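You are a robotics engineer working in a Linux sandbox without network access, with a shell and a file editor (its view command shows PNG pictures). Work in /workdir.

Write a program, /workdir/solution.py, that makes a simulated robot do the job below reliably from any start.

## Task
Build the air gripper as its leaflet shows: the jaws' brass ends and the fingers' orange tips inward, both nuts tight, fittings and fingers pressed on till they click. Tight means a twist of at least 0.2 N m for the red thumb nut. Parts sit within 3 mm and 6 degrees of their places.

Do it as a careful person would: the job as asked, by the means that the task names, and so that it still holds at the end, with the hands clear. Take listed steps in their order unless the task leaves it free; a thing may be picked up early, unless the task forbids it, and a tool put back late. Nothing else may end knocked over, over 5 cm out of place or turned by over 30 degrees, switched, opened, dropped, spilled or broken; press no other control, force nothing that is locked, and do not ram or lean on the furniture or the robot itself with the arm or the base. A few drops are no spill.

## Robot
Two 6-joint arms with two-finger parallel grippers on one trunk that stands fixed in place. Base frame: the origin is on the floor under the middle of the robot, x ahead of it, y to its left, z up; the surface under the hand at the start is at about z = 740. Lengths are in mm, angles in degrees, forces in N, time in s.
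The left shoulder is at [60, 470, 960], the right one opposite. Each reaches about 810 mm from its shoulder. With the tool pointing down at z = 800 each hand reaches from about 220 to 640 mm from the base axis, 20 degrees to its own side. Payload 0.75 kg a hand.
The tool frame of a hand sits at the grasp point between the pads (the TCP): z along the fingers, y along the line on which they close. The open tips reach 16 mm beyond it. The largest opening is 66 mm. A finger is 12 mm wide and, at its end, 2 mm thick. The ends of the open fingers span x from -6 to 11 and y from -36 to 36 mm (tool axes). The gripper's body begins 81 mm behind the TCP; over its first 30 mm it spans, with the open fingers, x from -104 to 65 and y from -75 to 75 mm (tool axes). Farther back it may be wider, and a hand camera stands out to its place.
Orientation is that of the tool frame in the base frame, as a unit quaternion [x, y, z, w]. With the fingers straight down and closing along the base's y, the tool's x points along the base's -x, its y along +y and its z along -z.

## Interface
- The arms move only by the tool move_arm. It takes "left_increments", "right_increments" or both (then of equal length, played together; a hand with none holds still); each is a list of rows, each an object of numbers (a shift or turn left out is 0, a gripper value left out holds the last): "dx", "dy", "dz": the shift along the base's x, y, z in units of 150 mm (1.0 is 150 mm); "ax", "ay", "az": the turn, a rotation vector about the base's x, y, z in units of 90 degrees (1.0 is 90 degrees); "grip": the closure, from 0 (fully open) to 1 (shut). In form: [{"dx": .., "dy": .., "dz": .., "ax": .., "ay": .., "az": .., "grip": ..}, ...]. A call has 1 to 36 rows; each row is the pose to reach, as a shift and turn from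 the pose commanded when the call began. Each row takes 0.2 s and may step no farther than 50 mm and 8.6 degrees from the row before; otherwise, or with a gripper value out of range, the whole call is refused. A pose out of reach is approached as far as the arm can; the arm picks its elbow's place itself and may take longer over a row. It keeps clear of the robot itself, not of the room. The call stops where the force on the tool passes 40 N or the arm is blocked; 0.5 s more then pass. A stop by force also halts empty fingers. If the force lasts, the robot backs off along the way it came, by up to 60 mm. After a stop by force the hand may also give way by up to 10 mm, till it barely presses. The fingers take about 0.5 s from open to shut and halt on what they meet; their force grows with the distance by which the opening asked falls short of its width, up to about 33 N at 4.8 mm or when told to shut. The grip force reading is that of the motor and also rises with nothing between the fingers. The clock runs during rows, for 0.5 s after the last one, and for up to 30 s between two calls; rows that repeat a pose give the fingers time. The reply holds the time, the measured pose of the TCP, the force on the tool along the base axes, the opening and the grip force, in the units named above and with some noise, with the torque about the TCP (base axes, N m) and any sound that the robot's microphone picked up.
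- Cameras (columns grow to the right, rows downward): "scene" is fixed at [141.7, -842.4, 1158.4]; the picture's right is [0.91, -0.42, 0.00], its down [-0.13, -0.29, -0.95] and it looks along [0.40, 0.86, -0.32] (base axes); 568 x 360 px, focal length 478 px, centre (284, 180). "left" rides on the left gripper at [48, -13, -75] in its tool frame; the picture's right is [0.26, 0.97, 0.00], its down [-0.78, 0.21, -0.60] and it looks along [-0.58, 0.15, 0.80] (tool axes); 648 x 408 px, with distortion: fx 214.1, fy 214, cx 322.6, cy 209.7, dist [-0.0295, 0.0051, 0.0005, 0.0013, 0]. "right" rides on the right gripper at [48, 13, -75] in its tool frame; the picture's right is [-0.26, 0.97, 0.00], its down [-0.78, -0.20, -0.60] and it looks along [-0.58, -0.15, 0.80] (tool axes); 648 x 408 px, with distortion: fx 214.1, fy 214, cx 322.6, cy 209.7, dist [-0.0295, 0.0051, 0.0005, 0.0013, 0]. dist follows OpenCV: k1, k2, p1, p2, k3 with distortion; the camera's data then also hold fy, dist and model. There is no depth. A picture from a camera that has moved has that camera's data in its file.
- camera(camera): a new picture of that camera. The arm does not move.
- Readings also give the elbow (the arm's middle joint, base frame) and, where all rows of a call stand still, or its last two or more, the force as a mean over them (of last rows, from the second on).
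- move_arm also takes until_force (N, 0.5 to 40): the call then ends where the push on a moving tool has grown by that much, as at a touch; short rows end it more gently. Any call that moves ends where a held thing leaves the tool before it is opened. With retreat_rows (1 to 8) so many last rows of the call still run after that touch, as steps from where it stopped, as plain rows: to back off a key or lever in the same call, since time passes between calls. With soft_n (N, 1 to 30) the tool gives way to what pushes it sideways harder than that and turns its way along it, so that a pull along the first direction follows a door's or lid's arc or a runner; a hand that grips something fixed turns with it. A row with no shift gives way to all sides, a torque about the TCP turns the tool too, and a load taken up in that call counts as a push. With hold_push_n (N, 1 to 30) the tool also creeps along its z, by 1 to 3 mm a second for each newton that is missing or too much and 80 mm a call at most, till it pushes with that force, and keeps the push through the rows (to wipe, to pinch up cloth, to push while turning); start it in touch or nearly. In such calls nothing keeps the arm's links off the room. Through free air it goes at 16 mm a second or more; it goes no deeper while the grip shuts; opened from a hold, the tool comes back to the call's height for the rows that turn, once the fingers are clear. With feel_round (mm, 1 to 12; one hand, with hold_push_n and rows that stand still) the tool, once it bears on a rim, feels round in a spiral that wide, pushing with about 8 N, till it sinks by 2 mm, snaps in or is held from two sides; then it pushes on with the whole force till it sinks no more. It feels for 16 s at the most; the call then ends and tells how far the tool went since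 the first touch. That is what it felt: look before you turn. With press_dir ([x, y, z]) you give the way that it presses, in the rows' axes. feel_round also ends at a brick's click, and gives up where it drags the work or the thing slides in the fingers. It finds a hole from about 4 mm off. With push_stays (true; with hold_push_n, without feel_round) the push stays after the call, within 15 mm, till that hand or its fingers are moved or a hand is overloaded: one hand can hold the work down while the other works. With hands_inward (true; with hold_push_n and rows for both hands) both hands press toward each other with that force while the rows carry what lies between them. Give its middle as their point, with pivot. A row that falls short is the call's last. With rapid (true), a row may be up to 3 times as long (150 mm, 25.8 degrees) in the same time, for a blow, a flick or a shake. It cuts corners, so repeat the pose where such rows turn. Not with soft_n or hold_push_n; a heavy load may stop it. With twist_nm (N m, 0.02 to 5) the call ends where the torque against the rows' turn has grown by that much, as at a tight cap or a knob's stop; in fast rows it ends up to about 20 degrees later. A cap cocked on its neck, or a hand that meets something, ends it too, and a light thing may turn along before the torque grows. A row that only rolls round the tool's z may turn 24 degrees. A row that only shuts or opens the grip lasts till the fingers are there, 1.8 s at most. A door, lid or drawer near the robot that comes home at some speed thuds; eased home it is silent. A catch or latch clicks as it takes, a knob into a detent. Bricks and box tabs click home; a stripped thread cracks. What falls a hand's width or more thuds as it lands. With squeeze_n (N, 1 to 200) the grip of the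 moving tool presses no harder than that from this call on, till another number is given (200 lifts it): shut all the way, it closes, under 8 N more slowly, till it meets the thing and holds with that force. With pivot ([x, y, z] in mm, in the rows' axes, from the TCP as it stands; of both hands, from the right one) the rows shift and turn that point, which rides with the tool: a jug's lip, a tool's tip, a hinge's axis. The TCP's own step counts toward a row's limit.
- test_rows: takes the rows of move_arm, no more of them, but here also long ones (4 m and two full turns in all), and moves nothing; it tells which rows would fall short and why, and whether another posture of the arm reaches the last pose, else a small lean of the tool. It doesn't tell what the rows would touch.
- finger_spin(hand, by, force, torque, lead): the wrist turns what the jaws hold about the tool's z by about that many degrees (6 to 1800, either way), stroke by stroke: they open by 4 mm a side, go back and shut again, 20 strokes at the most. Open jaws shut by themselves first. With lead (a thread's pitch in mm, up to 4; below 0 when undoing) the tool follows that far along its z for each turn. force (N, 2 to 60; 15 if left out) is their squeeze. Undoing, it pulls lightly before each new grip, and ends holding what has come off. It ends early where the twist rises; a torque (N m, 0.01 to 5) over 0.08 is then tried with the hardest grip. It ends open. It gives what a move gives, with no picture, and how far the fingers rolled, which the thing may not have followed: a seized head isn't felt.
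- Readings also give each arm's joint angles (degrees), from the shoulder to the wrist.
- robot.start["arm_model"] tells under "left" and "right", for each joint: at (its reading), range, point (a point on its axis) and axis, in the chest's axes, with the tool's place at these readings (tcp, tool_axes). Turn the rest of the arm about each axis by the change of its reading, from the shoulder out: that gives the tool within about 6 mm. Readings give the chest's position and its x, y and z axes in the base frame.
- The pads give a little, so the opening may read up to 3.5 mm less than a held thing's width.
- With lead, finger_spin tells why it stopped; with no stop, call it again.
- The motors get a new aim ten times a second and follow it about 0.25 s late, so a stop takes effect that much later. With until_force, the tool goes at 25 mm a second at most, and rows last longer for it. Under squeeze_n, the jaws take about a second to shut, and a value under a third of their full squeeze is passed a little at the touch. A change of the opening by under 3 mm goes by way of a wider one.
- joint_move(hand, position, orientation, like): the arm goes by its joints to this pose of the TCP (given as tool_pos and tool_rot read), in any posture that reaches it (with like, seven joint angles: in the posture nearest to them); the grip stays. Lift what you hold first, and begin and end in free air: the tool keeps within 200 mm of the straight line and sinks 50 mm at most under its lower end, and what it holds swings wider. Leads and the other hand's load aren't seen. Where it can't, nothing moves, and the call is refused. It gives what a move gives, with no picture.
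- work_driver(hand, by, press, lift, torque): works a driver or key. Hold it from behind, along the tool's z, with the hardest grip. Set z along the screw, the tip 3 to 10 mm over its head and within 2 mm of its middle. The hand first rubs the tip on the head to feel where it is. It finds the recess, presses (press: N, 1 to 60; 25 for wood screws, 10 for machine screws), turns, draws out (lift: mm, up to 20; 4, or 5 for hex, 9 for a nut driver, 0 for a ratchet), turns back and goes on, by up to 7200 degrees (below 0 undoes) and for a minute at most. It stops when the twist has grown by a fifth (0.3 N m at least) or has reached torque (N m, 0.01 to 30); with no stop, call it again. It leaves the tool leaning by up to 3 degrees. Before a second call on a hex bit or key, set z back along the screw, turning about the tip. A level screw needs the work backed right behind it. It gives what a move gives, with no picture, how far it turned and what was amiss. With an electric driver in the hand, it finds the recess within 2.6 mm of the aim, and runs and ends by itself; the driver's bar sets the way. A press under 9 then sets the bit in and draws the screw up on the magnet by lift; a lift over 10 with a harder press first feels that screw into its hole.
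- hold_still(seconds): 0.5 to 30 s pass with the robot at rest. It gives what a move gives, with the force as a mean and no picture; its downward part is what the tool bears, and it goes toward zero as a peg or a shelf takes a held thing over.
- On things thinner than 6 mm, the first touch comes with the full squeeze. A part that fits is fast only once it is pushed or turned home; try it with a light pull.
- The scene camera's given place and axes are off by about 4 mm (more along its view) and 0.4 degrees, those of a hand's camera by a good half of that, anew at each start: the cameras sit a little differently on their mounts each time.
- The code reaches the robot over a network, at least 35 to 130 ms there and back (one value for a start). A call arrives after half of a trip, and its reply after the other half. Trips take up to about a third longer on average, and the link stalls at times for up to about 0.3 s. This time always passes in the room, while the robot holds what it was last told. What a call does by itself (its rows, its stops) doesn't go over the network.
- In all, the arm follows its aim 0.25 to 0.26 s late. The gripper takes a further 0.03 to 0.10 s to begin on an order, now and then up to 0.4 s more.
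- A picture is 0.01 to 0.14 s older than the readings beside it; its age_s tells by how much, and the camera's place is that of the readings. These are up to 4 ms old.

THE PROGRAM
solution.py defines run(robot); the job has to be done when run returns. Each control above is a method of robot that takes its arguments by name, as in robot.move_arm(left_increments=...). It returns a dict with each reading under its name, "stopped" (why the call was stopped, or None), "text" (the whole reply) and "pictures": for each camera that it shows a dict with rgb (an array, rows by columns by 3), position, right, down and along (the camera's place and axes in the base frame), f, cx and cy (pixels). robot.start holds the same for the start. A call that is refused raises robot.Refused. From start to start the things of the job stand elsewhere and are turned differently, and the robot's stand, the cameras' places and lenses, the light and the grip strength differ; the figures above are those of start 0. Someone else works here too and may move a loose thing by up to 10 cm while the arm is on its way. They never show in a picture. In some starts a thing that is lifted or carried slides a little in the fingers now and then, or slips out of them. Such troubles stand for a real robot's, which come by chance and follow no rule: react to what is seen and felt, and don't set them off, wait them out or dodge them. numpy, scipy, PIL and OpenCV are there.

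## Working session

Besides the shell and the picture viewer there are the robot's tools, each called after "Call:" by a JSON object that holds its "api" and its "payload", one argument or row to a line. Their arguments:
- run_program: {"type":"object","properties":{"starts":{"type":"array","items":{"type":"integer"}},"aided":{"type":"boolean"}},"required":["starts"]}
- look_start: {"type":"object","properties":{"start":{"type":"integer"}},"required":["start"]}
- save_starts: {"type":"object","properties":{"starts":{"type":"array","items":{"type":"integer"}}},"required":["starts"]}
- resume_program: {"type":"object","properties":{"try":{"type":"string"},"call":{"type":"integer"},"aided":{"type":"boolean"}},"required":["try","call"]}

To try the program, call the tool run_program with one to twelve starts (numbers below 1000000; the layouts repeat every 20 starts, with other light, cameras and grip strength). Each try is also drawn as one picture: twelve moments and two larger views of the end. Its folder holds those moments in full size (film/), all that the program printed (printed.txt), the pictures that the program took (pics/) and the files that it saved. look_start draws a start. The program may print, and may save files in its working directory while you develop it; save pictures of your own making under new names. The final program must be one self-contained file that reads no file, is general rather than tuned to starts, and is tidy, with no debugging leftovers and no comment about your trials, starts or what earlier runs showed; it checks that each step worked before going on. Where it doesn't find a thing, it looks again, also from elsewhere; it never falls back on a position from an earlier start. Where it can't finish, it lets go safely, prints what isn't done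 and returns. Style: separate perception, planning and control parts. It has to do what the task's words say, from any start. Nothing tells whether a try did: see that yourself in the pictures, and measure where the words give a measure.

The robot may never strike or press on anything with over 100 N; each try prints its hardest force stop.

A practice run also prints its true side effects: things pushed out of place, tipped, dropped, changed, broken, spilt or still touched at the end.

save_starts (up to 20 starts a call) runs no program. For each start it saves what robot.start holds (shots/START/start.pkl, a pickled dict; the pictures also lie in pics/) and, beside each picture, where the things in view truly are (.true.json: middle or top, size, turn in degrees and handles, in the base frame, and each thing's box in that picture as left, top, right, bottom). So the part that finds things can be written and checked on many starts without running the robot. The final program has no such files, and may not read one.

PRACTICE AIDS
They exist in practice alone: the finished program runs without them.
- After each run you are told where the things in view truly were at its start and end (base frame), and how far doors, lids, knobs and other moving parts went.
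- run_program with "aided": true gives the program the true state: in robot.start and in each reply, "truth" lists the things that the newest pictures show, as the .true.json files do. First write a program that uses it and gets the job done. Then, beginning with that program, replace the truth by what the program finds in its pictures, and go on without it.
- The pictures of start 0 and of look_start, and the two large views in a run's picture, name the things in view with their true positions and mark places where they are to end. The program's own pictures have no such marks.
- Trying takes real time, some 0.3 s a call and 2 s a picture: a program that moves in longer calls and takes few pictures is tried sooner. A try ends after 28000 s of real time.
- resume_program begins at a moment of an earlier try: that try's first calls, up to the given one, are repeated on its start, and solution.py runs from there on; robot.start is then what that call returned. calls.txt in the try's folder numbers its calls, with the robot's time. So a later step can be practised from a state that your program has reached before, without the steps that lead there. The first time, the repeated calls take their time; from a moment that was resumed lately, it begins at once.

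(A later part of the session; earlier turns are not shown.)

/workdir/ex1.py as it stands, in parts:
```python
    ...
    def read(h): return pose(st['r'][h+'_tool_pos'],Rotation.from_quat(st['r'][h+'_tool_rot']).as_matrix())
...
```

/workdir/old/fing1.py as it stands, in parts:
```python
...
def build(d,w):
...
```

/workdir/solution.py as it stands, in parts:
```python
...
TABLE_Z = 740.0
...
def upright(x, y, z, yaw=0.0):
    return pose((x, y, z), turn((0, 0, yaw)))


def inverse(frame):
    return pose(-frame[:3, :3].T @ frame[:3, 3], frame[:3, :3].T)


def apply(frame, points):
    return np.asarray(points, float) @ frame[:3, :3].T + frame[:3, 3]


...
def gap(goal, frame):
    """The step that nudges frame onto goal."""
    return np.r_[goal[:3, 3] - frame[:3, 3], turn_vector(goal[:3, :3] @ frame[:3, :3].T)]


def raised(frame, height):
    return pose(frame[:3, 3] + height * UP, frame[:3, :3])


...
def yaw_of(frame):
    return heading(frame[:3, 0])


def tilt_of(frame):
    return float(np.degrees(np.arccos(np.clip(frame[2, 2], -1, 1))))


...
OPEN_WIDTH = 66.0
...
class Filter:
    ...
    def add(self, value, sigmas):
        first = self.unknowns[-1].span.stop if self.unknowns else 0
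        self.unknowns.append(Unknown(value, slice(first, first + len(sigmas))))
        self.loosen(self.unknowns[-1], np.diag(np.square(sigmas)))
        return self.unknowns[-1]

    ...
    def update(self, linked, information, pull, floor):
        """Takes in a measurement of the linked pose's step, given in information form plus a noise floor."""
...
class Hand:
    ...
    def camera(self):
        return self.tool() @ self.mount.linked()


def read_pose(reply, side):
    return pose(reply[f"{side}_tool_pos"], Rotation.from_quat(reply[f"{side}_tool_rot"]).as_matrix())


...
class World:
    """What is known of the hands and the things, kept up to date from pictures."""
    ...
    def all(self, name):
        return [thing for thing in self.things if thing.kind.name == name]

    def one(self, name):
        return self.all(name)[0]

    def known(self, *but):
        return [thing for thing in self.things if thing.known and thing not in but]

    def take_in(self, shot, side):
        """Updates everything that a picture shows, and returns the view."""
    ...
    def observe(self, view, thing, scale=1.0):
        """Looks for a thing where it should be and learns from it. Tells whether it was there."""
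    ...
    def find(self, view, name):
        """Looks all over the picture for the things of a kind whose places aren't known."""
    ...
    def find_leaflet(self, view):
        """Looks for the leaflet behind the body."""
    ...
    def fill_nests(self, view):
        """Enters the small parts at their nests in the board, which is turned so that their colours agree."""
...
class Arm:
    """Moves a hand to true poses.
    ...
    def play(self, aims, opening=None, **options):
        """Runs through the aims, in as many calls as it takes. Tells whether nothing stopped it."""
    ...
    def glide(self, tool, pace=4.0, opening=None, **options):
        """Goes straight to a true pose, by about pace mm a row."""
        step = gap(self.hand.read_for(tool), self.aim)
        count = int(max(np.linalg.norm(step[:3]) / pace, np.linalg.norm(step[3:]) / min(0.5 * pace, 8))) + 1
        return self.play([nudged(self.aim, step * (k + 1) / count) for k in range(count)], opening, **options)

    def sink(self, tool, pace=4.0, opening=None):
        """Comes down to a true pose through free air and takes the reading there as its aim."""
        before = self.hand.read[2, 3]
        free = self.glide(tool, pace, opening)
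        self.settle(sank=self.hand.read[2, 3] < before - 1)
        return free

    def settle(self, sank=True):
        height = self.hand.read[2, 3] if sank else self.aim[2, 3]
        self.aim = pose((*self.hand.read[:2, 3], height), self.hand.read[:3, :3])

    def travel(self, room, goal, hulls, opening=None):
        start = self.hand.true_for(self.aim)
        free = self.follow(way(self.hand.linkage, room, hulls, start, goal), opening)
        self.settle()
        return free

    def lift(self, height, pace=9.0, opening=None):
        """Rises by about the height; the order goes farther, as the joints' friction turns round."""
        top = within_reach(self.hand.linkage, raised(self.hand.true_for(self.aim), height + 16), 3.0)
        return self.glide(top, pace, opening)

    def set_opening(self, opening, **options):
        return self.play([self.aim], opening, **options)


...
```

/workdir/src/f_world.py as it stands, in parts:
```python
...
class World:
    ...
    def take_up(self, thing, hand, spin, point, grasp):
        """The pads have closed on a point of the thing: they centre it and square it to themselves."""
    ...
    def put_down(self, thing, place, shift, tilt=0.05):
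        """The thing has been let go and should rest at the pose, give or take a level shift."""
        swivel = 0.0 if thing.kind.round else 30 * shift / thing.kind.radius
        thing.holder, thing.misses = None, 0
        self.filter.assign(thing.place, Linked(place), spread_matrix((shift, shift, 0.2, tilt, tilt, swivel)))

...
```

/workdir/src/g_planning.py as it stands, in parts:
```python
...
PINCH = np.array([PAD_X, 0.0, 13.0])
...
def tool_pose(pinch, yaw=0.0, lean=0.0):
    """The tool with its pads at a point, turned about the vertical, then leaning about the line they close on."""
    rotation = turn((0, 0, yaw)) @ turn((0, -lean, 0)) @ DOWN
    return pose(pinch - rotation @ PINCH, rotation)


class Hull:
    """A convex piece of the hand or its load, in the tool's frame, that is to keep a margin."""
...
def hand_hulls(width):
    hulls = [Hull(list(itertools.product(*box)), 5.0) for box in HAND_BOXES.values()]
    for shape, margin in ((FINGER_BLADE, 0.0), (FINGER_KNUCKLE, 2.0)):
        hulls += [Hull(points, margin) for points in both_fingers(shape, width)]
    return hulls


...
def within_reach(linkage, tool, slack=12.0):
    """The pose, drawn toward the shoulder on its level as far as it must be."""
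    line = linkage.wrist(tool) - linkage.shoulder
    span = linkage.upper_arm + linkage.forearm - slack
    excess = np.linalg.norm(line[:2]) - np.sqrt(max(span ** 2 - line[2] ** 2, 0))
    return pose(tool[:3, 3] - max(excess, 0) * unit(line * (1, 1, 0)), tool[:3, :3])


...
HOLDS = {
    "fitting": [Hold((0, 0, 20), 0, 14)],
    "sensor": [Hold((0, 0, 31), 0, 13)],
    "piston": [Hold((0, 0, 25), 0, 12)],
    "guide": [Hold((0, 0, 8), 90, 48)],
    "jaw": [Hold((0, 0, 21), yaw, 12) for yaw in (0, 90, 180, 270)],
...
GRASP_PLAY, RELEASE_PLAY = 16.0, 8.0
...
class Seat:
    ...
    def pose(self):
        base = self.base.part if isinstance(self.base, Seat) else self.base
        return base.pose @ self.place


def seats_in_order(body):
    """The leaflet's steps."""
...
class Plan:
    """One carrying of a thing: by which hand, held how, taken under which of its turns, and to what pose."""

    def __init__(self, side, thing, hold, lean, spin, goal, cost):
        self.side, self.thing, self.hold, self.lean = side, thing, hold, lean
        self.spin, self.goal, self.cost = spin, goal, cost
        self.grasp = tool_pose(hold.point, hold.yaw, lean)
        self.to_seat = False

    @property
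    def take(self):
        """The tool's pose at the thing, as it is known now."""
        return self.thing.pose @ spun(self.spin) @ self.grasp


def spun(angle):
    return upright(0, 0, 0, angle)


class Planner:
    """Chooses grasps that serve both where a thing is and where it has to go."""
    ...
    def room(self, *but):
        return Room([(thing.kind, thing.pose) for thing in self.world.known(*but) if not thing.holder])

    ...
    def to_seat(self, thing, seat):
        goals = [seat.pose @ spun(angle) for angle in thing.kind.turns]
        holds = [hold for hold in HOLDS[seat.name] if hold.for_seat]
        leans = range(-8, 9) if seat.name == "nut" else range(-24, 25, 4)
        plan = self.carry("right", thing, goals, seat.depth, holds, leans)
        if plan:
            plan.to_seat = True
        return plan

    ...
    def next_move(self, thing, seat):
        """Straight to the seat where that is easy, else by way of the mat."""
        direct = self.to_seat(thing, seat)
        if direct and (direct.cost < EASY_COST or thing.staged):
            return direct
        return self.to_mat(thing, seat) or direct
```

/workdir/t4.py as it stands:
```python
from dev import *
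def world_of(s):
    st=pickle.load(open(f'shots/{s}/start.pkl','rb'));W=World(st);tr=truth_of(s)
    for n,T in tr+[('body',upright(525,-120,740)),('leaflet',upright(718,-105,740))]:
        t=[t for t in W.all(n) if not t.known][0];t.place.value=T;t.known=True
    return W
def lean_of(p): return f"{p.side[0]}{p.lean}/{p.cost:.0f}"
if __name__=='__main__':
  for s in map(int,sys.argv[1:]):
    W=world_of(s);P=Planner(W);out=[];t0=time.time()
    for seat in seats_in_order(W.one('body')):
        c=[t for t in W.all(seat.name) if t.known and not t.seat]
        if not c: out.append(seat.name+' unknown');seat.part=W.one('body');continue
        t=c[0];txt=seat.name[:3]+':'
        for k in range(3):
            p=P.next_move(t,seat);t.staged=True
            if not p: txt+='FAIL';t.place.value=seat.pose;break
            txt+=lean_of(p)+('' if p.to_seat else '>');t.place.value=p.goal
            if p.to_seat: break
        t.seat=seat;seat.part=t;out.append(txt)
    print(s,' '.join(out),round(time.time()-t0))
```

View /workdir/v/a.png

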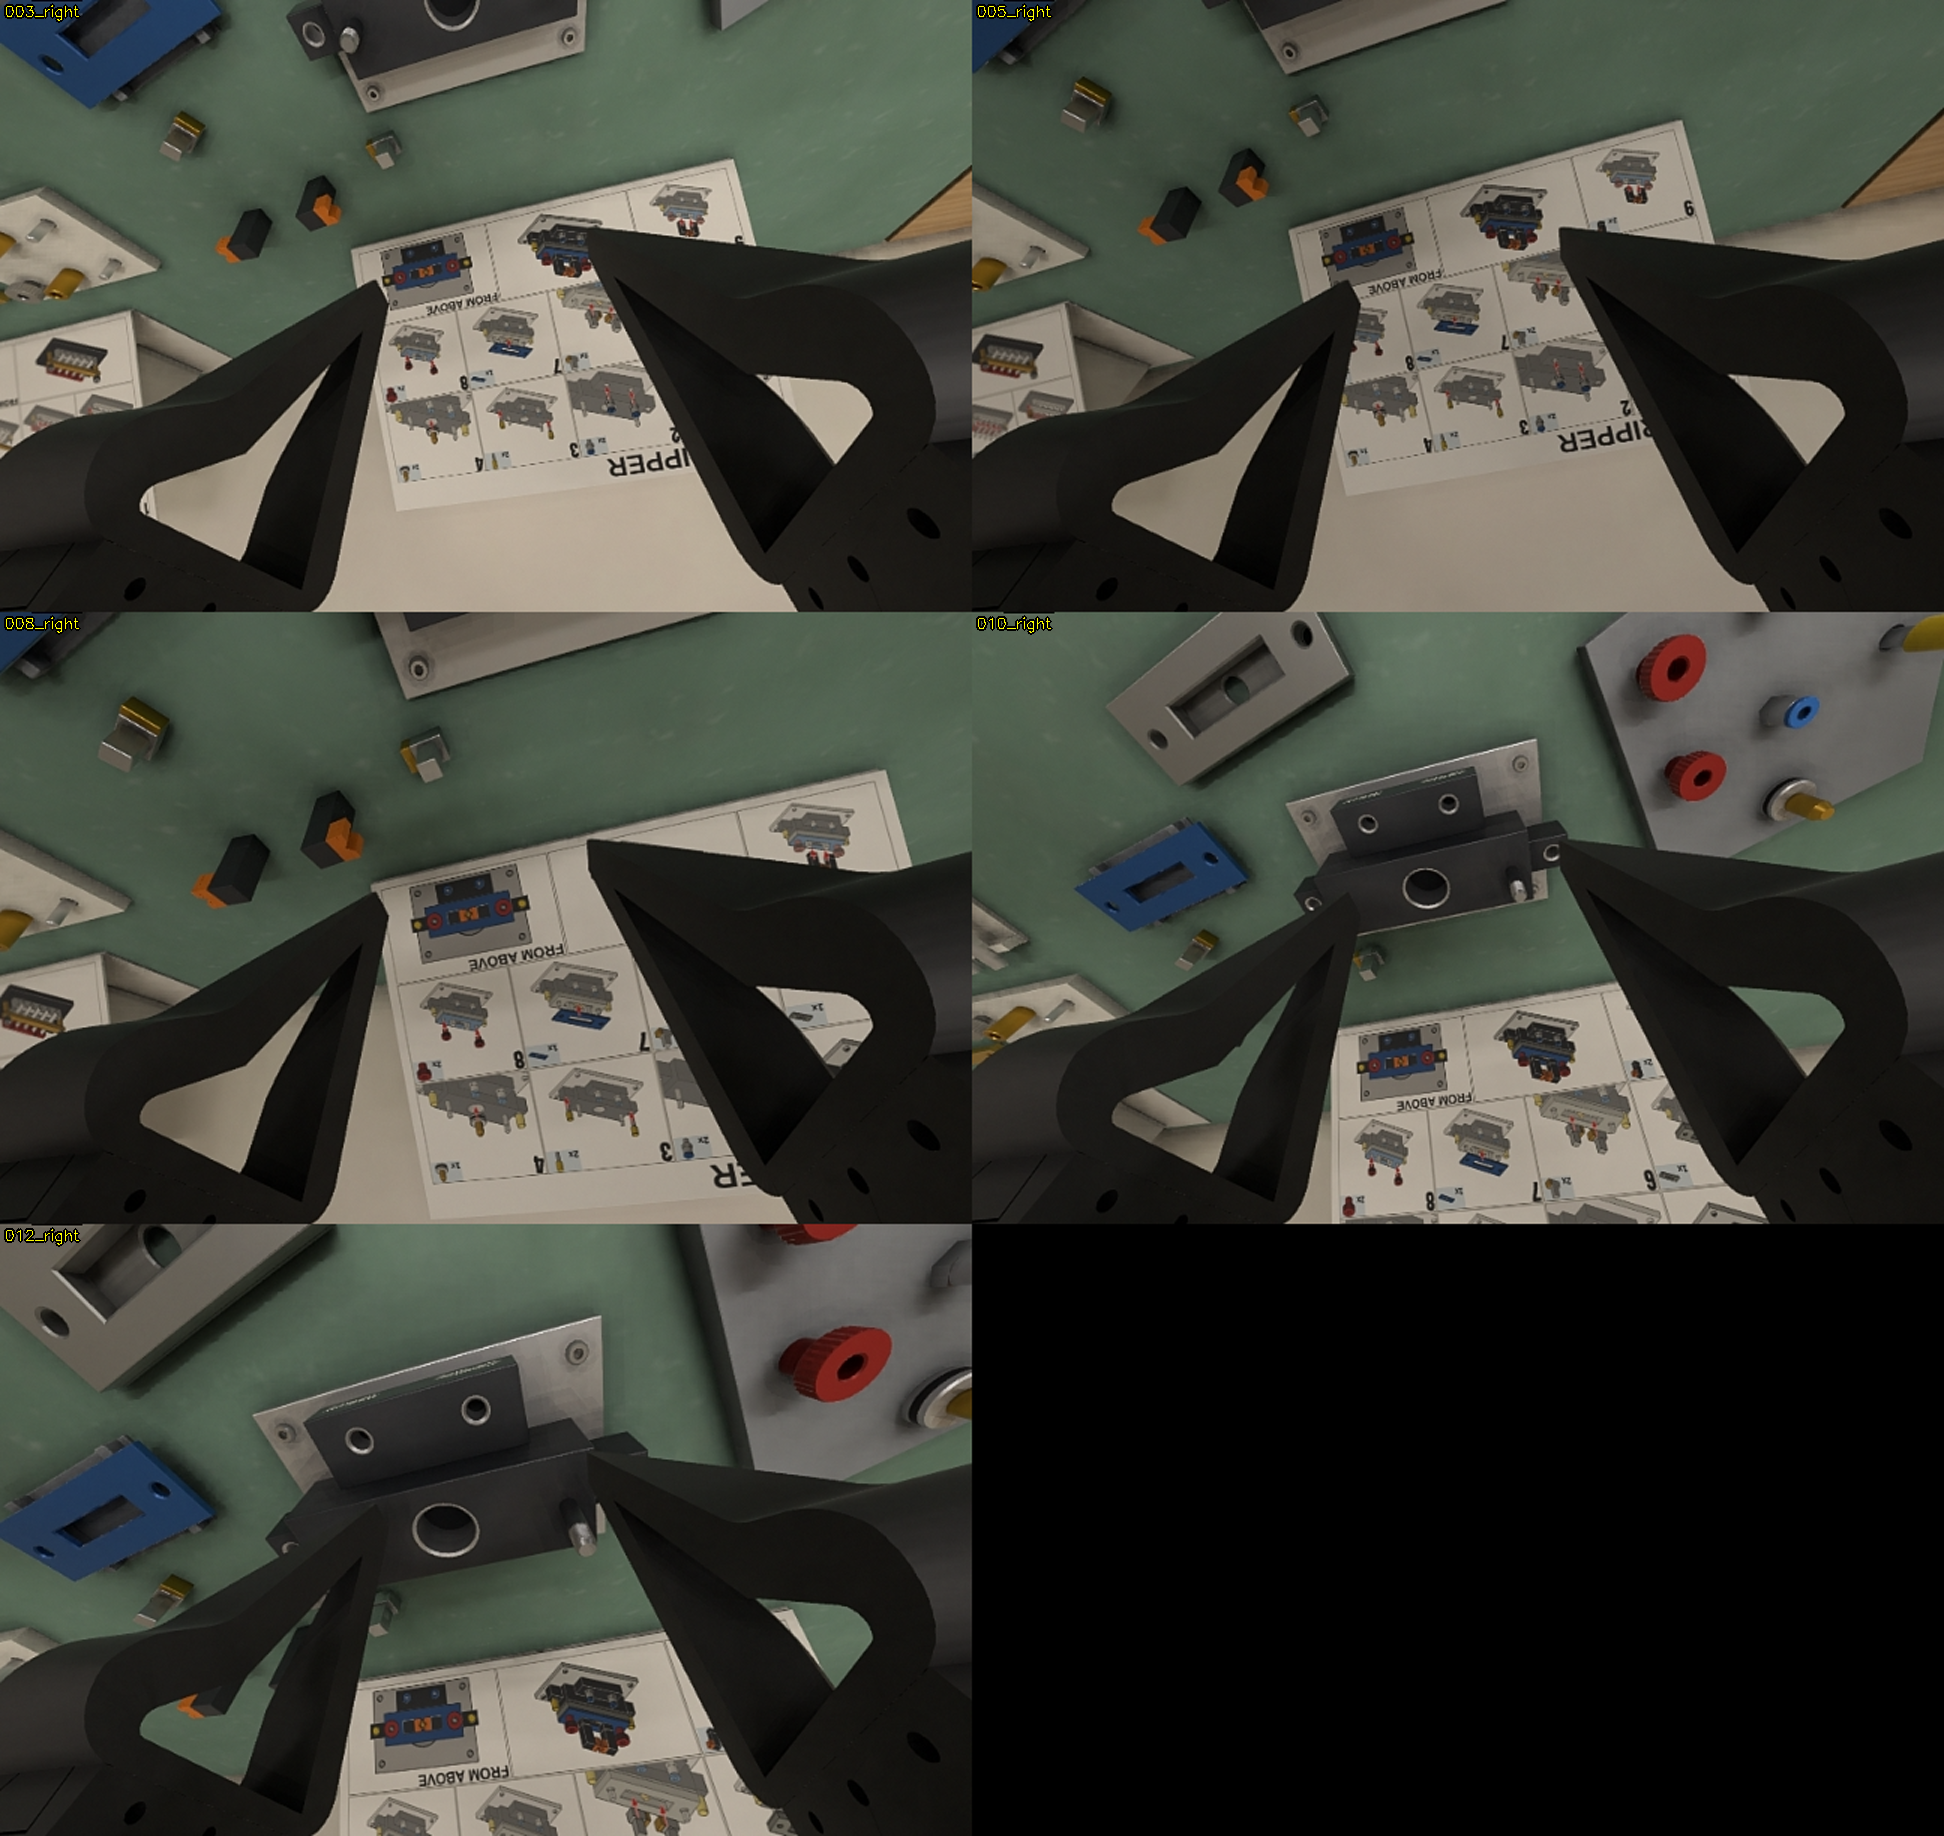

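```bash
cd /workdir && python3 - <<'E'
import re
p='src/g_planning.py';s=open(p).read()
s=s.replace('''    def __init__(self, side, thing, hold, lean, spin, goal, cost):
        self.side, self.thing, self.hold, self.lean = side, thing, hold, lean
        self.spin, self.goal, self.cost = spin, goal, cost
        self.grasp = tool_pose(hold.point, hold.yaw, lean)
        self.to_seat = False
''','''    def __init__(self, side, thing, hold, lean, spin, goal, cost):
        self.side, self.thing, self.hold, self.lean = side, thing, hold, lean
        self.spin, self.goal, self.cost = spin, goal, cost
        self.grasp = tool_pose(hold.point, hold.yaw, lean)
        self.seat = None

    @property
    def end(self):
        """The thing's pose at its goal, as it is known now."""
        return self.seat.pose @ self.goal if self.seat else self.goal

    @property
    def put(self):
        """The tool's pose that brings the thing there, as it sits in the hand now."""
        return self.end @ inverse(self.thing.place.value)
''')
s=s.replace('''            plan.to_seat = True
''','''            plan.seat, plan.goal = seat, inverse(seat.pose) @ plan.goal
''')
open(p,'w').write(s)
s=open('t4.py').read().replace("p.to_seat","p.seat").replace("p.goal","p.end");open('t4.py','w').write(s)
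E
cat > src/i_job.py <<'E'


# ======================================================================================
# Control: the job
# ======================================================================================

PARKS = {"left": tool_pose((270, 300, 980)), "right": tool_pose((320, -330, 960))}
LOOKOUTS = {
    "left": [((400, 110, 925), 0), ((330, 130, 925), 0), ((480, 130, 925), 30)],
    "right": [((420, -130, 925), 0), ((400, -300, 925), 0), ((560, -300, 925), 0), ((540, -230, 925), 60),
              ((560, -340, 900), -50), ((600, -260, 900), 20), ((330, -220, 925), -40)],
}


class Setback(Exception):
    """A step didn't go as planned."""


class Job:
    def __init__(self, robot):
        self.robot, self.world = robot, World(robot.start)
        self.planner = Planner(self.world)
        self.arms = {side: Arm(robot, hand) for side, hand in self.world.hands.items()}
        self.seats = seats_in_order(self.world.one("body"))
        self.parked = set()

    # Looking and getting about

    def look(self, arm):
        reply = self.robot.camera(camera=arm.side)
        view = self.world.take_in(reply["pictures"][arm.side], arm.side)
        _looked(self, view, reply)  # dev
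        return view

    def hulls(self, arm, opening=None):
        held = [thing for thing in self.world.things if thing.holder is arm.hand]
        return hand_hulls(round(opening or arm.hand.width)) + [Hull(apply(thing.place.value, thing.kind.corners)) for thing in held]

    def park(self, arm):
        if arm.side not in self.parked:
            arm.travel(self.planner.room(), PARKS[arm.side], self.hulls(arm))
            self.parked.add(arm.side)

    def go(self, arm, goal, opening=None):
        for other in self.arms.values():
            if other is not arm:
                self.park(other)
        self.parked.discard(arm.side)
        arm.travel(self.planner.room(), within_reach(arm.hand.linkage, goal, 3.0), self.hulls(arm, opening), opening)

    def survey(self):
        world = self.world
        for spot, yaw in LOOKOUTS["left"]:
            self.go(self.arms["left"], tool_pose(spot, yaw), OPEN_WIDTH)
            view = self.look(self.arms["left"])
            world.find(view, "board")
            if world.one("board").known:
                world.fill_nests(view)
                break
        for number, (spot, yaw) in enumerate(LOOKOUTS["right"]):
            self.go(self.arms["right"], tool_pose(spot, yaw), OPEN_WIDTH)
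            view = self.look(self.arms["right"])
            world.find(view, "body")
            world.find_leaflet(view)
            for name in ("guide", "cover", *(("finger", "jaw") if number > 0 else ())):
                world.find(view, name)
            if all(thing.known for thing in world.things):
                break
        _report(self)  # dev

    # Taking and putting

    def sight(self, arm, thing):
        view = self.look(arm)
        if thing not in view.seen and not self.world.observe(view, thing, 4.0):
            note("NOT SEEN", thing.kind.name)  # dev

    def pick(self, plan):
        arm, thing = self.arms[plan.side], plan.thing
        opening = min(plan.hold.width + GRASP_PLAY, OPEN_WIDTH)
        over = thing.kind.height - plan.hold.point[2] + 8
        self.go(arm, raised(plan.take, over + 20), opening)
        self.sight(arm, thing)
        arm.sink(raised(plan.take, over))
        self.sight(arm, thing)
        arm.sink(plan.take)
        note("at take, off", gap(plan.take, arm.tool))  # dev
        self.sight(arm, thing)
        note("at take, off", gap(plan.take, arm.tool))  # dev
        arm.set_opening(0)
        note("closed", arm.hand.width, arm.reply[arm.side + "_grasp_force"], gap(plan.take, arm.tool))  # dev
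        self.world.take_up(thing, arm.hand, plan.spin, plan.hold.point, plan.grasp)
        self.look(arm)  # dev
        arm.lift(30)
        self.sight(arm, thing)
        note("lifted", arm.hand.width, "in hand", gap(thing.place.value, inverse(plan.grasp)))  # dev

    def let_go(self, plan, shift):
        arm, thing = self.arms[plan.side], plan.thing
        place = plan.end if plan.seat else upright(*thing.pose[:2, 3], TABLE_Z, yaw_of(thing.pose))
        arm.set_opening(plan.hold.width + RELEASE_PLAY)
        self.world.put_down(thing, place, shift)
        arm.lift(thing.kind.height - plan.hold.point[2] + 15, 5.0, None)

    def set_down(self, plan):
        arm, thing = self.arms[plan.side], plan.thing
        self.go(arm, raised(plan.put, 36))
        self.sight(arm, thing)
        arm.sink(raised(plan.put, 14))
        self.sight(arm, thing)
        arm.glide(raised(plan.put, -3), 3.0)
        note("down, off", gap(plan.put, arm.tool), arm.force)  # dev
        self.look(arm)  # dev
        self.let_go(plan, 1.5)
        thing.staged = True
        self.sight(arm, thing)

    def insert(self, plan):
        arm, thing, seat = self.arms[plan.side], plan.thing, plan.seat
        self.go(arm, raised(plan.put, seat.depth + 28))
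        self.sight(arm, thing)
        arm.sink(raised(plan.put, seat.depth + 12))
        self.sight(arm, thing)
        note("over, off", gap(plan.put, arm.tool), arm.force)  # dev
        arm.sink(raised(plan.put, seat.depth + 3), 3.0)
        self.sight(arm, thing)
        note("rim, off", gap(plan.put, arm.tool), arm.force)  # dev
        _checkpoint(self, plan)  # dev
        self.enter(plan)

    def enter(self, plan):
        arm, thing, seat = self.arms[plan.side], plan.thing, plan.seat
        arm.glide(raised(plan.put, -3), 3.0)
        note("in, off", gap(plan.put, arm.tool), arm.force)  # dev
        self.look(arm)
        arm.play([arm.aim] * 8, hold_push_n=20 if seat.name in ("fitting", "finger") else 6, press_dir=[0, 0, -1])
        note("pushed, off", gap(plan.put, arm.tool), arm.force)  # dev
        self.look(arm)
        arm.set_opening(None)
        note("rest, off", gap(plan.put, arm.tool), arm.force)  # dev
        arm.settle()
        self.let_go(plan, 0.5)
        thing.seat, seat.part = seat, thing
        self.sight(arm, thing)

    def fill(self, seat):
        while not seat.part:
            _checkpoint(self)  # dev
            loose = [thing for thing in self.world.all(seat.name) if thing.known and not thing.seat]
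            plans = [plan for plan in (self.planner.next_move(thing, seat) for thing in loose) if plan]
            plan = min(plans, key=lambda plan: (not plan.seat, plan.cost))
            note("PLAN", seat.name, plan.side, "lean", plan.lean, "yaw", round(yaw_of(plan.take)), "seat" if plan.seat else plan.goal[:2, 3], round(plan.cost))  # dev
            self.pick(plan)
            if plan.seat:
                self.insert(plan)
            else:
                self.set_down(plan)


def run(robot):
    robot = _tap(robot)  # dev
    job = Job(robot)
    return _dev_run(job)  # dev
E
cat > devtail.py <<'E'


# ---- development only ----
import pickle as _pickle, time as _time, sys as _sys, os as _os, traceback as _tb
np.set_printoptions(precision=1, suppress=True, linewidth=200)
_NAMES={'gripper piston':'piston','jaw guide':'guide','blue cover plate':'cover','sliding jaw':'jaw','yellow sensor':'sensor','gripper finger':'finger','air fitting':'fitting','red thumb nut':'nut','kit board':'board'}
class _Tap:
    """Logs every call."""
    def __init__(self, robot):
        self.robot, self.start, self.Refused, self.log = robot, robot.start, robot.Refused, []
        self.notes = open('notes.txt', 'w'); self.t0 = _time.time(); self.file = open('log.pkl', 'wb'); self.calls = 0; self.time = 0
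        self.state = None
        if RESUME:
            self.state = _pickle.load(open(f'/workdir/runs/{RESUME[0]}/ckpt_{RESUME[1]:04d}.pkl', 'rb'))
            self.calls = RESUME[1]; self.now = robot.start; self.start = self.state['start']
        _pickle.dump(('start', {}, self.start), self.file)
        self.views = open('views.pkl', 'wb')
    def __getattr__(self, name):
        def call(**kw):
            self.calls += 1
            r = getattr(self.robot, name)(**kw)
            if name != 'camera': _pickle.dump((name, kw, r, self.calls), self.file); self.file.flush()
            self.time = r.get('time', self.time); self.last = r
            extra = [l for l in r['text'].split('\n') if l and not l.startswith(('time', 'left', 'right', 'chest', 'truth'))] if name != 'camera' else []
            if extra or r['stopped']: note('   !!', name, r['stopped'] or '', *[e for e in extra if not r['stopped'] or r['stopped'] not in e])
            return r
        return call
def note(*a):
    print(f'[{_TAP.calls} {_TAP.time:.0f}s]', *a, file=_TAP.notes, flush=True)
def _tap(robot):
    global _TAP
    _TAP = _Tap(robot); return _TAP
def _plain(o):
    return {k: v for k, v in vars(o).items() if isinstance(v, (int, float, bool, str, np.ndarray, np.number, np.bool_, set, tuple)) or v is None}
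def _world_state(W):
    return dict(cov=W.filter.covariance.astype(np.float64), values=[u.value for u in W.filter.unknowns], hands={s: _plain(h) for s, h in W.hands.items()},
                things=[dict(_plain(t), holder=t.holder.side if t.holder else None) for t in W.things])
def _load_world(W, st):
    W.filter.covariance = st['cov'].copy()
    for u, v in zip(W.filter.unknowns, st['values']): u.value = v
    for s, h in W.hands.items(): vars(h).update(st['hands'][s])
    for t, d in zip(W.things, st['things']):
        vars(t).update(d); t.holder = W.hands.get(d['holder'])
def _truth(r):
    t = r.get('truth') or []
    if isinstance(t, dict): t = t.get('things', [])
    return t
def _looked(job, view, reply):
    W = job.world
    _pickle.dump(dict(call=_TAP.calls, side=view.hand.side, shot=reply['pictures'][view.hand.side], world=_world_state(W), truth=_truth(reply),
                      seen=[W.things.index(t) for t in view.seen]), _TAP.views); _TAP.views.flush()
    tool = view.hand.tool().pose
    near = sorted([t for t in W.known() if t.kind.name not in ('board', 'leaflet')], key=lambda t: np.linalg.norm(apply(t.pose, t.kind.middle) - apply(tool, PINCH)))[:2]
    out = []
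    for t in near:
        txt = f"{t.kind.name}{'(held)' if t.holder else ''} {f'{t.support:.2f}' if t in view.seen else 'MISS'}"
        c = [x for x in _truth(reply) if _NAMES.get(x['name']) == t.kind.name]
        if c:
            m = apply(t.pose, t.kind.middle); x = min(c, key=lambda x: np.linalg.norm(m - x['centre']))
            txt += f" est-true {np.round(m - x['centre'], 1)} z {x['foot_top_z']} tilt {x['tilt']}/{tilt_of(t.pose):.0f}"
        out.append(txt)
    note('   look', view.hand.side, '; '.join(out))
def _report(job):
    note('WORLD', '; '.join(f"{t.kind.name} {t.pose[:3, 3].round().astype(int)} {yaw_of(t.pose):.0f} {t.support:.2f}" if t.known else t.kind.name + ' NONE' for t in job.world.things))
def _checkpoint(job, plan=None):
    W = job.world
    st = dict(start=_TAP.start, world=_world_state(W), arms={s: dict(_plain(a), reply={k: v for k, v in a.reply.items() if k != 'pictures'}) for s, a in job.arms.items()}, job=_plain(job),
              seats=[W.things.index(s.part) if s.part else None for s in job.seats])
    if plan: st['plan'] = dict(_plain(plan), thing=W.things.index(plan.thing), hold=HOLDS[plan.thing.kind.name].index(plan.hold), seat=job.seats.index(plan.seat) if plan.seat else None)
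    _pickle.dump(st, open(f'ckpt_{_TAP.calls:04d}.pkl', 'wb')); note('CKPT', _TAP.calls)
def _restore(job, st):
    W = job.world; _load_world(W, st['world']); vars(job).update(st['job'])
    for s, a in job.arms.items(): vars(a).update(st['arms'][s])
    for s, i in zip(job.seats, st['seats']):
        if i is not None: s.part = W.things[i]; s.part.seat = s
    if 'plan' in st:
        d = st['plan']; plan = Plan.__new__(Plan); vars(plan).update(d); plan.thing = W.things[d['thing']]
        plan.hold = HOLDS[plan.thing.kind.name][d['hold']]; plan.seat = job.seats[d['seat']] if d['seat'] is not None else None
        return plan
def _dev_run(job):
    try:
        plan = _restore(job, _TAP.state) if _TAP.state else None
        if _TAP.state: note('RESUMED', *[gap(read_pose(_TAP.now, s), h.read) for s, h in job.world.hands.items() if s + '_tool_pos' in _TAP.now])
        _experiment(job, plan)
    except Exception:
        note(_tb.format_exc()); print(_tb.format_exc()[-300:])
    note('END real', round(_time.time() - _TAP.t0), 'cpu', round(_time.process_time()))
E
cat > build.sh <<'E'
#!/bin/bash
# usage: build.sh experiment.py [run call]   |   build.sh final
cd /workdir
if [ "$1" = final ]; then cat src/*.py | grep -v '# dev$' > solution.py; else
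{ cat src/*.py devtail.py; if [ -n "$2" ]; then echo "RESUME=('$2',$3)"; else echo "RESUME=None"; fi; cat $1; } > solution.py; fi
python3 -c "import ast;ast.parse(open('solution.py').read())" && wc -l solution.py
E
chmod +x build.sh; cat > ex.py <<'E'
def _experiment(job, plan):
    job.survey()
    for seat in job.seats[:2]: job.fill(seat)
E
./build.sh ex.py
```

```text
1788 solution.py
```

Call:
{"api": "run_program", "payload": {
  "starts": [0],
  "aided": true
}}

```text
start 0: the program ran to its end; ended at 125 s after 77 calls; force stops 0; side effects: none; picture: runs/007_start0/film.png
truly, at the start (base frame, mm): gripper piston middle [534.0, 123.0, 773.0], turned 113.0 degrees; jaw guide middle [401.0, -202.0, 748.0], turned -78.0 degrees; blue cover plate middle [494.0, -328.0, 754.0], turned -81.0 degrees; sliding jaw middle [615.0, -205.0, 755.0], turned 96.0 degrees; yellow sensor middle [402.0, 127.0, 766.0], turned 113.0 degrees; sliding jaw middle [562.0, -351.0, 755.0], turned -63.0 degrees; yellow sensor middle [458.0, 150.0, 766.0], turned 113.0 degrees; gripper finger middle [637.0, -275.0, 766.0], turned -85.0 degrees; air fitting middle [424.0, 76.0, 761.0], turned 113.0 degrees; red thumb nut middle [445.0, 26.0, 769.0], turned 113.0 degrees; gripper finger middle [650.0, -369.0, 766.0], turned 85.0 degrees; air fitting middle [479.0, 100.0, 761.0], turned 113.0 degrees; red thumb nut middle [500.0, 49.0, 769.0], turned 113.0 degrees; kit board middle [479.0, 100.0, 752.0], turned -67.0 degrees; plate rest middle [494.0, -328.0, 746.0], turned -81.0 degrees
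truly, at the end (base frame, mm): gripper piston middle [524.0, 125.0, 773.0], turned 114.0 degrees; jaw guide middle [401.0, -202.0, 748.0], turned -78.0 degrees; blue cover plate middle [494.0, -328.0, 754.0], turned -81.0 degrees; sliding jaw middle [615.0, -205.0, 755.0], turned 96.0 degrees; yellow sensor middle [392.0, 128.0, 766.0], turned 114.0 degrees; sliding jaw middle [562.0, -351.0, 755.0], turned -63.0 degrees; yellow sensor middle [447.0, 152.0, 766.0], turned 114.0 degrees; gripper finger middle [637.0, -275.0, 766.0], turned -85.0 degrees; air fitting middle [482.0, -95.0, 787.0], turned 89.0 degrees; red thumb nut middle [437.0, 27.0, 769.0], turned 114.0 degrees; gripper finger middle [650.0, -369.0, 766.0], turned 85.0 degrees; air fitting middle [482.0, -145.0, 787.0], turned 47.0 degrees; red thumb nut middle [491.0, 51.0, 769.0], turned 114.0 degrees; plate rest middle [494.0, -328.0, 746.0], turned -81.0 degrees; kit board middle [469.0, 102.0, 752.0], turned -66.0 degrees; gripper leaflet middle [812.0, -86.0, 873.0], turned -90.0 degrees
```

```bash
cd /workdir && cat runs/007_start0/notes.txt | cut -c1-330
```

```text
[3 4s]    look left 
[6 11s]    look right nut 0.70 est-true [ 1.2 -0.9  0.4] z [756.0, 783.0] tilt 0/0; nut 0.71 est-true [ 2.2 -2.5  0.4] z [756.0, 783.0] tilt 0/0
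[8 18s]    look right cover 0.55 est-true [-0.4 -1.2  0.4] z [752.0, 757.0] tilt 0/0; guide 0.73 est-true [ 0.3 -1.  -0. ] z [740.0, 756.0] tilt 0/0
[8 18s] WORLD body [ 526 -122  740] -0 0.62; board [481  97 740] 22 0.80; leaflet [718 -90 740] -0 0.63; guide [ 402 -203  740] 11 0.73; cover [ 494 -329  752] 9 0.55; finger [ 634 -283  740] 5 0.72; finger [ 647 -365  740] 174 0.60; nut [447  24 756] 22 0.61; nut [502  46 756] 22 0.63; sensor [405 126 744] 22 0.63; sensor [460 
[8 18s] CKPT 8
[8 18s] PLAN fitting right lean 20 yaw -128 seat 31
[10 28s]    look right fitting 0.51 est-true [ 2.2 -0.3 -0.1] z [745.0, 777.0] tilt 0/0; nut 0.55 est-true [ 2.  -1.2  0.3] z [756.0, 783.0] tilt 0/0
[12 30s]    look right fitting 0.55 est-true [ 2.3 -0.3 -0.1] z [745.0, 777.0] tilt 0/0; nut 0.50 est-true [ 2.1 -1.1  0.2] z [756.0, 783.0] tilt 0/0
[13 33s] at take, off [ 0.7 -0.2  0.3  0.5 -0.2 -0.1]
[14 33s]    look right fitting 0.52 est-true [ 2.5 -0.2 -0.1] z [745.0, 777.0] tilt 0/0; sensor MISS est-true [ 3.6 -0.1 -0.3] z [744.0, 788.0] tilt 0/0
[14 33s] at take, off [ 0.9 -0.   0.4  0.5 -0.2 -0.1]
[15 35s] closed 12.2 33.2 [-0.3  0.5  0.2  0.6  0.1  0.2]
[16 35s]    look right fitting(held) 0.53 est-true [ 3.  -0.1 -0. ] z [745.0, 777.0] tilt 0/0; nut 0.47 est-true [ 2.4 -0.9  0.2] z [756.0, 783.0] tilt 0/0
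[18 37s]    look right fitting(held) 0.49 est-true [ 3.6 -0.3 -0.4] z [769.0, 802.0] tilt 2/1; nut 0.54 est-true [3.  0.  0.2] z [756.0, 783.0] tilt 0/0
[18 37s] lifted 12.2 in hand [-1.5 -0.1 -0.   0.2 -1.9 -0. ]
[20 41s]    look right fitting(held) 0.59 est-true [ 3.6 -0.9  0.3] z [812.0, 844.0] tilt 1/1; body 0.61
[22 44s]    look right fitting(held) 0.51 est-true [ 3.5 -0.4  0.2] z [792.0, 824.0] tilt 2/0; body 0.57
[22 44s] over, off [  1.5   1.  -22.7   0.1   0.1   0.4] [-6.1 -6.4  1.5]
[24 46s]    look right fitting(held) 0.53 est-true [ 4.  -0.2  0.1] z [782.0, 814.0] tilt 3/0; body 0.56
[24 46s] rim, off [  3.   -0.1 -12.5   0.1  -0.2  -0. ] [-6.5 -4.4  1.7]
[24 46s] CKPT 24
[25 49s]    !! move_arm  heard: snap
[25 49s] in, off [-0.9 -1.4 -1.5 -0.2  0.3 -0. ] [-5.9 -5.7  7.8]
[26 49s]    look right fitting(held) 0.59 est-true [ 4.  0. -0.] z [771.0, 803.0] tilt 2/0; body 0.54
[27 52s] pushed, off [-2.8 -2.5  2.8 -0.8  0.8 -0.1] [-16.5 -14.   22.8]
[28 52s]    look right fitting(held) 0.44 est-true [ 6.7  0.7 -2.2] z [771.0, 803.0] tilt 1/2; body 0.52
[29 53s] rest, off [-3.  -1.3  1.  -1.4  0.6 -0.4] [-15.6 -12.8  23.2]
[32 58s]    look right fitting 0.47 est-true [ 3.6 -1.1 -1.2] z [771.0, 803.0] tilt 0/0; body 0.56
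[32 58s] CKPT 32
[32 58s] PLAN fitting left lean 5 yaw 142 [330. -50.] 5
[35 66s]    look left fitting 0.42 est-true [ 6.2  0.4 -0.5] z [745.0, 777.0] tilt 0/0; piston MISS est-true [ 7.  -0.2  0.7] z [756.0, 791.0] tilt 0/0
[37 68s]    look left fitting 0.46 est-true [ 6.   0.5 -0.5] z [745.0, 777.0] tilt 0/0; nut 0.63 est-true [ 5.6  0.5 -0.2] z [756.0, 783.0] tilt 0/0
[38 71s] at take, off [ 0.8 -0.   0.3  0.2  0.1  0.3]
[39 71s]    look left fitting 0.44 est-true [ 6.1  0.5 -0.5] z [745.0, 777.0] tilt 0/0; sensor 0.55 est-true [ 6.6  1.2 -0.3] z [744.0, 788.0] tilt 0/0
[39 71s] at take, off [1.3 0.2 0.1 0.1 0.1 0.4]
[40 72s] closed 12.0 33.5 [ 0.6 -0.6  1.1  0.   0.1  0.2]
[41 72s]    look left fitting(held) 0.59 est-true [ 5.9  1.5 -0.4] z [745.0, 777.0] tilt 0/0; sensor 0.54 est-true [ 7.1  1.4 -0.4] z [744.0, 788.0] tilt 0/0
[43 75s]    look left fitting(held) 0.57 est-true [ 8.6  1.7 -0.6] z [768.0, 801.0] tilt 2/2; sensor MISS est-true [13.9 -4.7 -0.4] z [744.0, 788.0] tilt 0/0
[43 75s] lifted 12.0 in hand [-1.1  0.2 -1.2 -0.3 -0.3  0. ]
[45 79s]    look left fitting(held) 0.58 est-true [ 9.3 -2.2 -2.3] z [777.0, 810.0] tilt 1/1; nut 0.58 est-true [11.5 -4.6 -0.2] z [756.0, 783.0] tilt 0/0
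[47 82s]    look left fitting(held) 0.53 est-true [ 9.9 -2.3 -1.2] z [753.0, 786.0] tilt 1/0; nut 0.53 est-true [11.5 -4.5 -0.2] z [756.0, 783.0] tilt 0/0
[48 84s] down, off [ 1.4 -2.3  1.7 -0.5 -0.3 -0.2] [-6.6 14.2  6.5]
[49 84s]    look left fitting(held) 0.55 est-true [10.4 -2.2 -1.5] z [740.0, 772.0] tilt 2/0; nut 0.51 est-true [11.4 -4.5 -0.2] z [756.0, 783.0] tilt 0/0
[52 89s]    look left fitting 0.44 est-true [ 9.2 -1.6 -0.1] z [740.0, 772.0] tilt 0/0; nut 0.55 est-true [11.5 -4.4 -0.2] z [756.0, 783.0] tilt 0/0
[52 89s] CKPT 52
[52 89s] PLAN fitting right lean 0 yaw -120 seat 1
[55 97s]    look right fitting 0.51 est-true [ 8.7 -1.8  0. ] z [740.0, 772.0] tilt 0/0; nut 0.66 est-true [10.4 -3.4 -0.2] z [756.0, 783.0] tilt 0/0
[57 99s]    look right fitting 0.45 est-true [ 8.8 -1.5  0. ] z [740.0, 772.0] tilt 0/0; nut 0.69 est-true [10.2 -3.3 -0.3] z [756.0, 783.0] tilt 0/0
[58 102s] at take, off [-0.3  0.1 -0.6 -0.5  0.2 -0. ]
[59 102s]    look right fitting 0.45 est-true [ 8.7 -1.4  0.1] z [740.0, 772.0] tilt 0/0; nut 0.56 est-true [10.2 -3.3 -0.3] z [756.0, 783.0] tilt 0/0
[59 102s] at take, off [-0.8  0.  -0.6 -0.5  0.1  0.1]
[60 104s] closed 12.4 32.6 [ 0.7 -1.   0.  -0.4  0.4 -0.3]
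[61 104s]    look right fitting(held) 0.53 est-true [ 9.3 -1.   0.3] z [740.0, 772.0] tilt 0/1; nut MISS est-true [10.2 -3.3 -0.3] z [756.0, 783.0] tilt 0/0
[63 106s]    look right fitting(held) 0.60 est-true [ 8.5 -0.9  1.1] z [767.0, 800.0] tilt 2/1; nut MISS est-true [10.1 -3.  -0.3] z [756.0, 783.0] tilt 0/0
[63 106s] lifted 12.4 in hand [ 0.2 -0.  -0.2  0.3 -0.8  0. ]
[65 109s]    look right fitting(held) 0.63 est-true [ 5.6 -0.9  0.5] z [807.0, 839.0] tilt 1/1; fitting 0.60 est-true [ 6.4 -1.2 -0.9] z [771.0, 803.0] tilt 0/0
[67 112s]    look right fitting(held) 0.60 est-true [ 5.4 -1.7 -0.9] z [791.0, 824.0] tilt 1/1; fitting 0.60 est-true [ 6.5 -1.7 -0.9] z [771.0, 803.0] tilt 0/0
[67 112s] over, off [  1.2  -0.1 -21.    0.5  -0.5   0.3] [-2.6 -1.7  2.7]
[69 114s]    look right fitting(held) 0.68 est-true [ 5.3 -1.7 -0.2] z [783.0, 815.0] tilt 1/0; body 0.65
[69 114s] rim, off [ -0.5   0.1 -12.8  -0.2  -0.2  -0.2] [3.3 2.6 2.4]
[69 114s] CKPT 69
[70 117s] in, off [-2.5  0.2 -1.9 -0.4  0.5 -0.2] [0.1 0.  5.3]
[71 117s]    look right fitting(held) 0.64 est-true [ 5.5 -1.8 -0.7] z [772.0, 804.0] tilt 1/0; body 0.67
[72 120s]    !! move_arm  heard: snap
[72 120s] pushed, off [-5.  -1.4  6.2 -0.1  1.1 -0.2] [-3.4 -3.5 20.3]
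[73 120s]    look right fitting(held) 0.54 est-true [ 6.7 -0.8 -5.1] z [771.0, 803.0] tilt 0/1; body 0.62
[74 122s] rest, off [-3.5 -1.3  3.9 -0.7  1.3 -0.6] [-3.5 -3.3 21.7]
[77 125s]    look right fitting 0.57 est-true [ 3.2 -1.8 -1. ] z [771.0, 803.0] tilt 0/0; fitting MISS est-true [ 3.8 -1.9 -1. ] z [771.0, 803.0] tilt 0/0
[77 125s] END real 292 cpu 44
```

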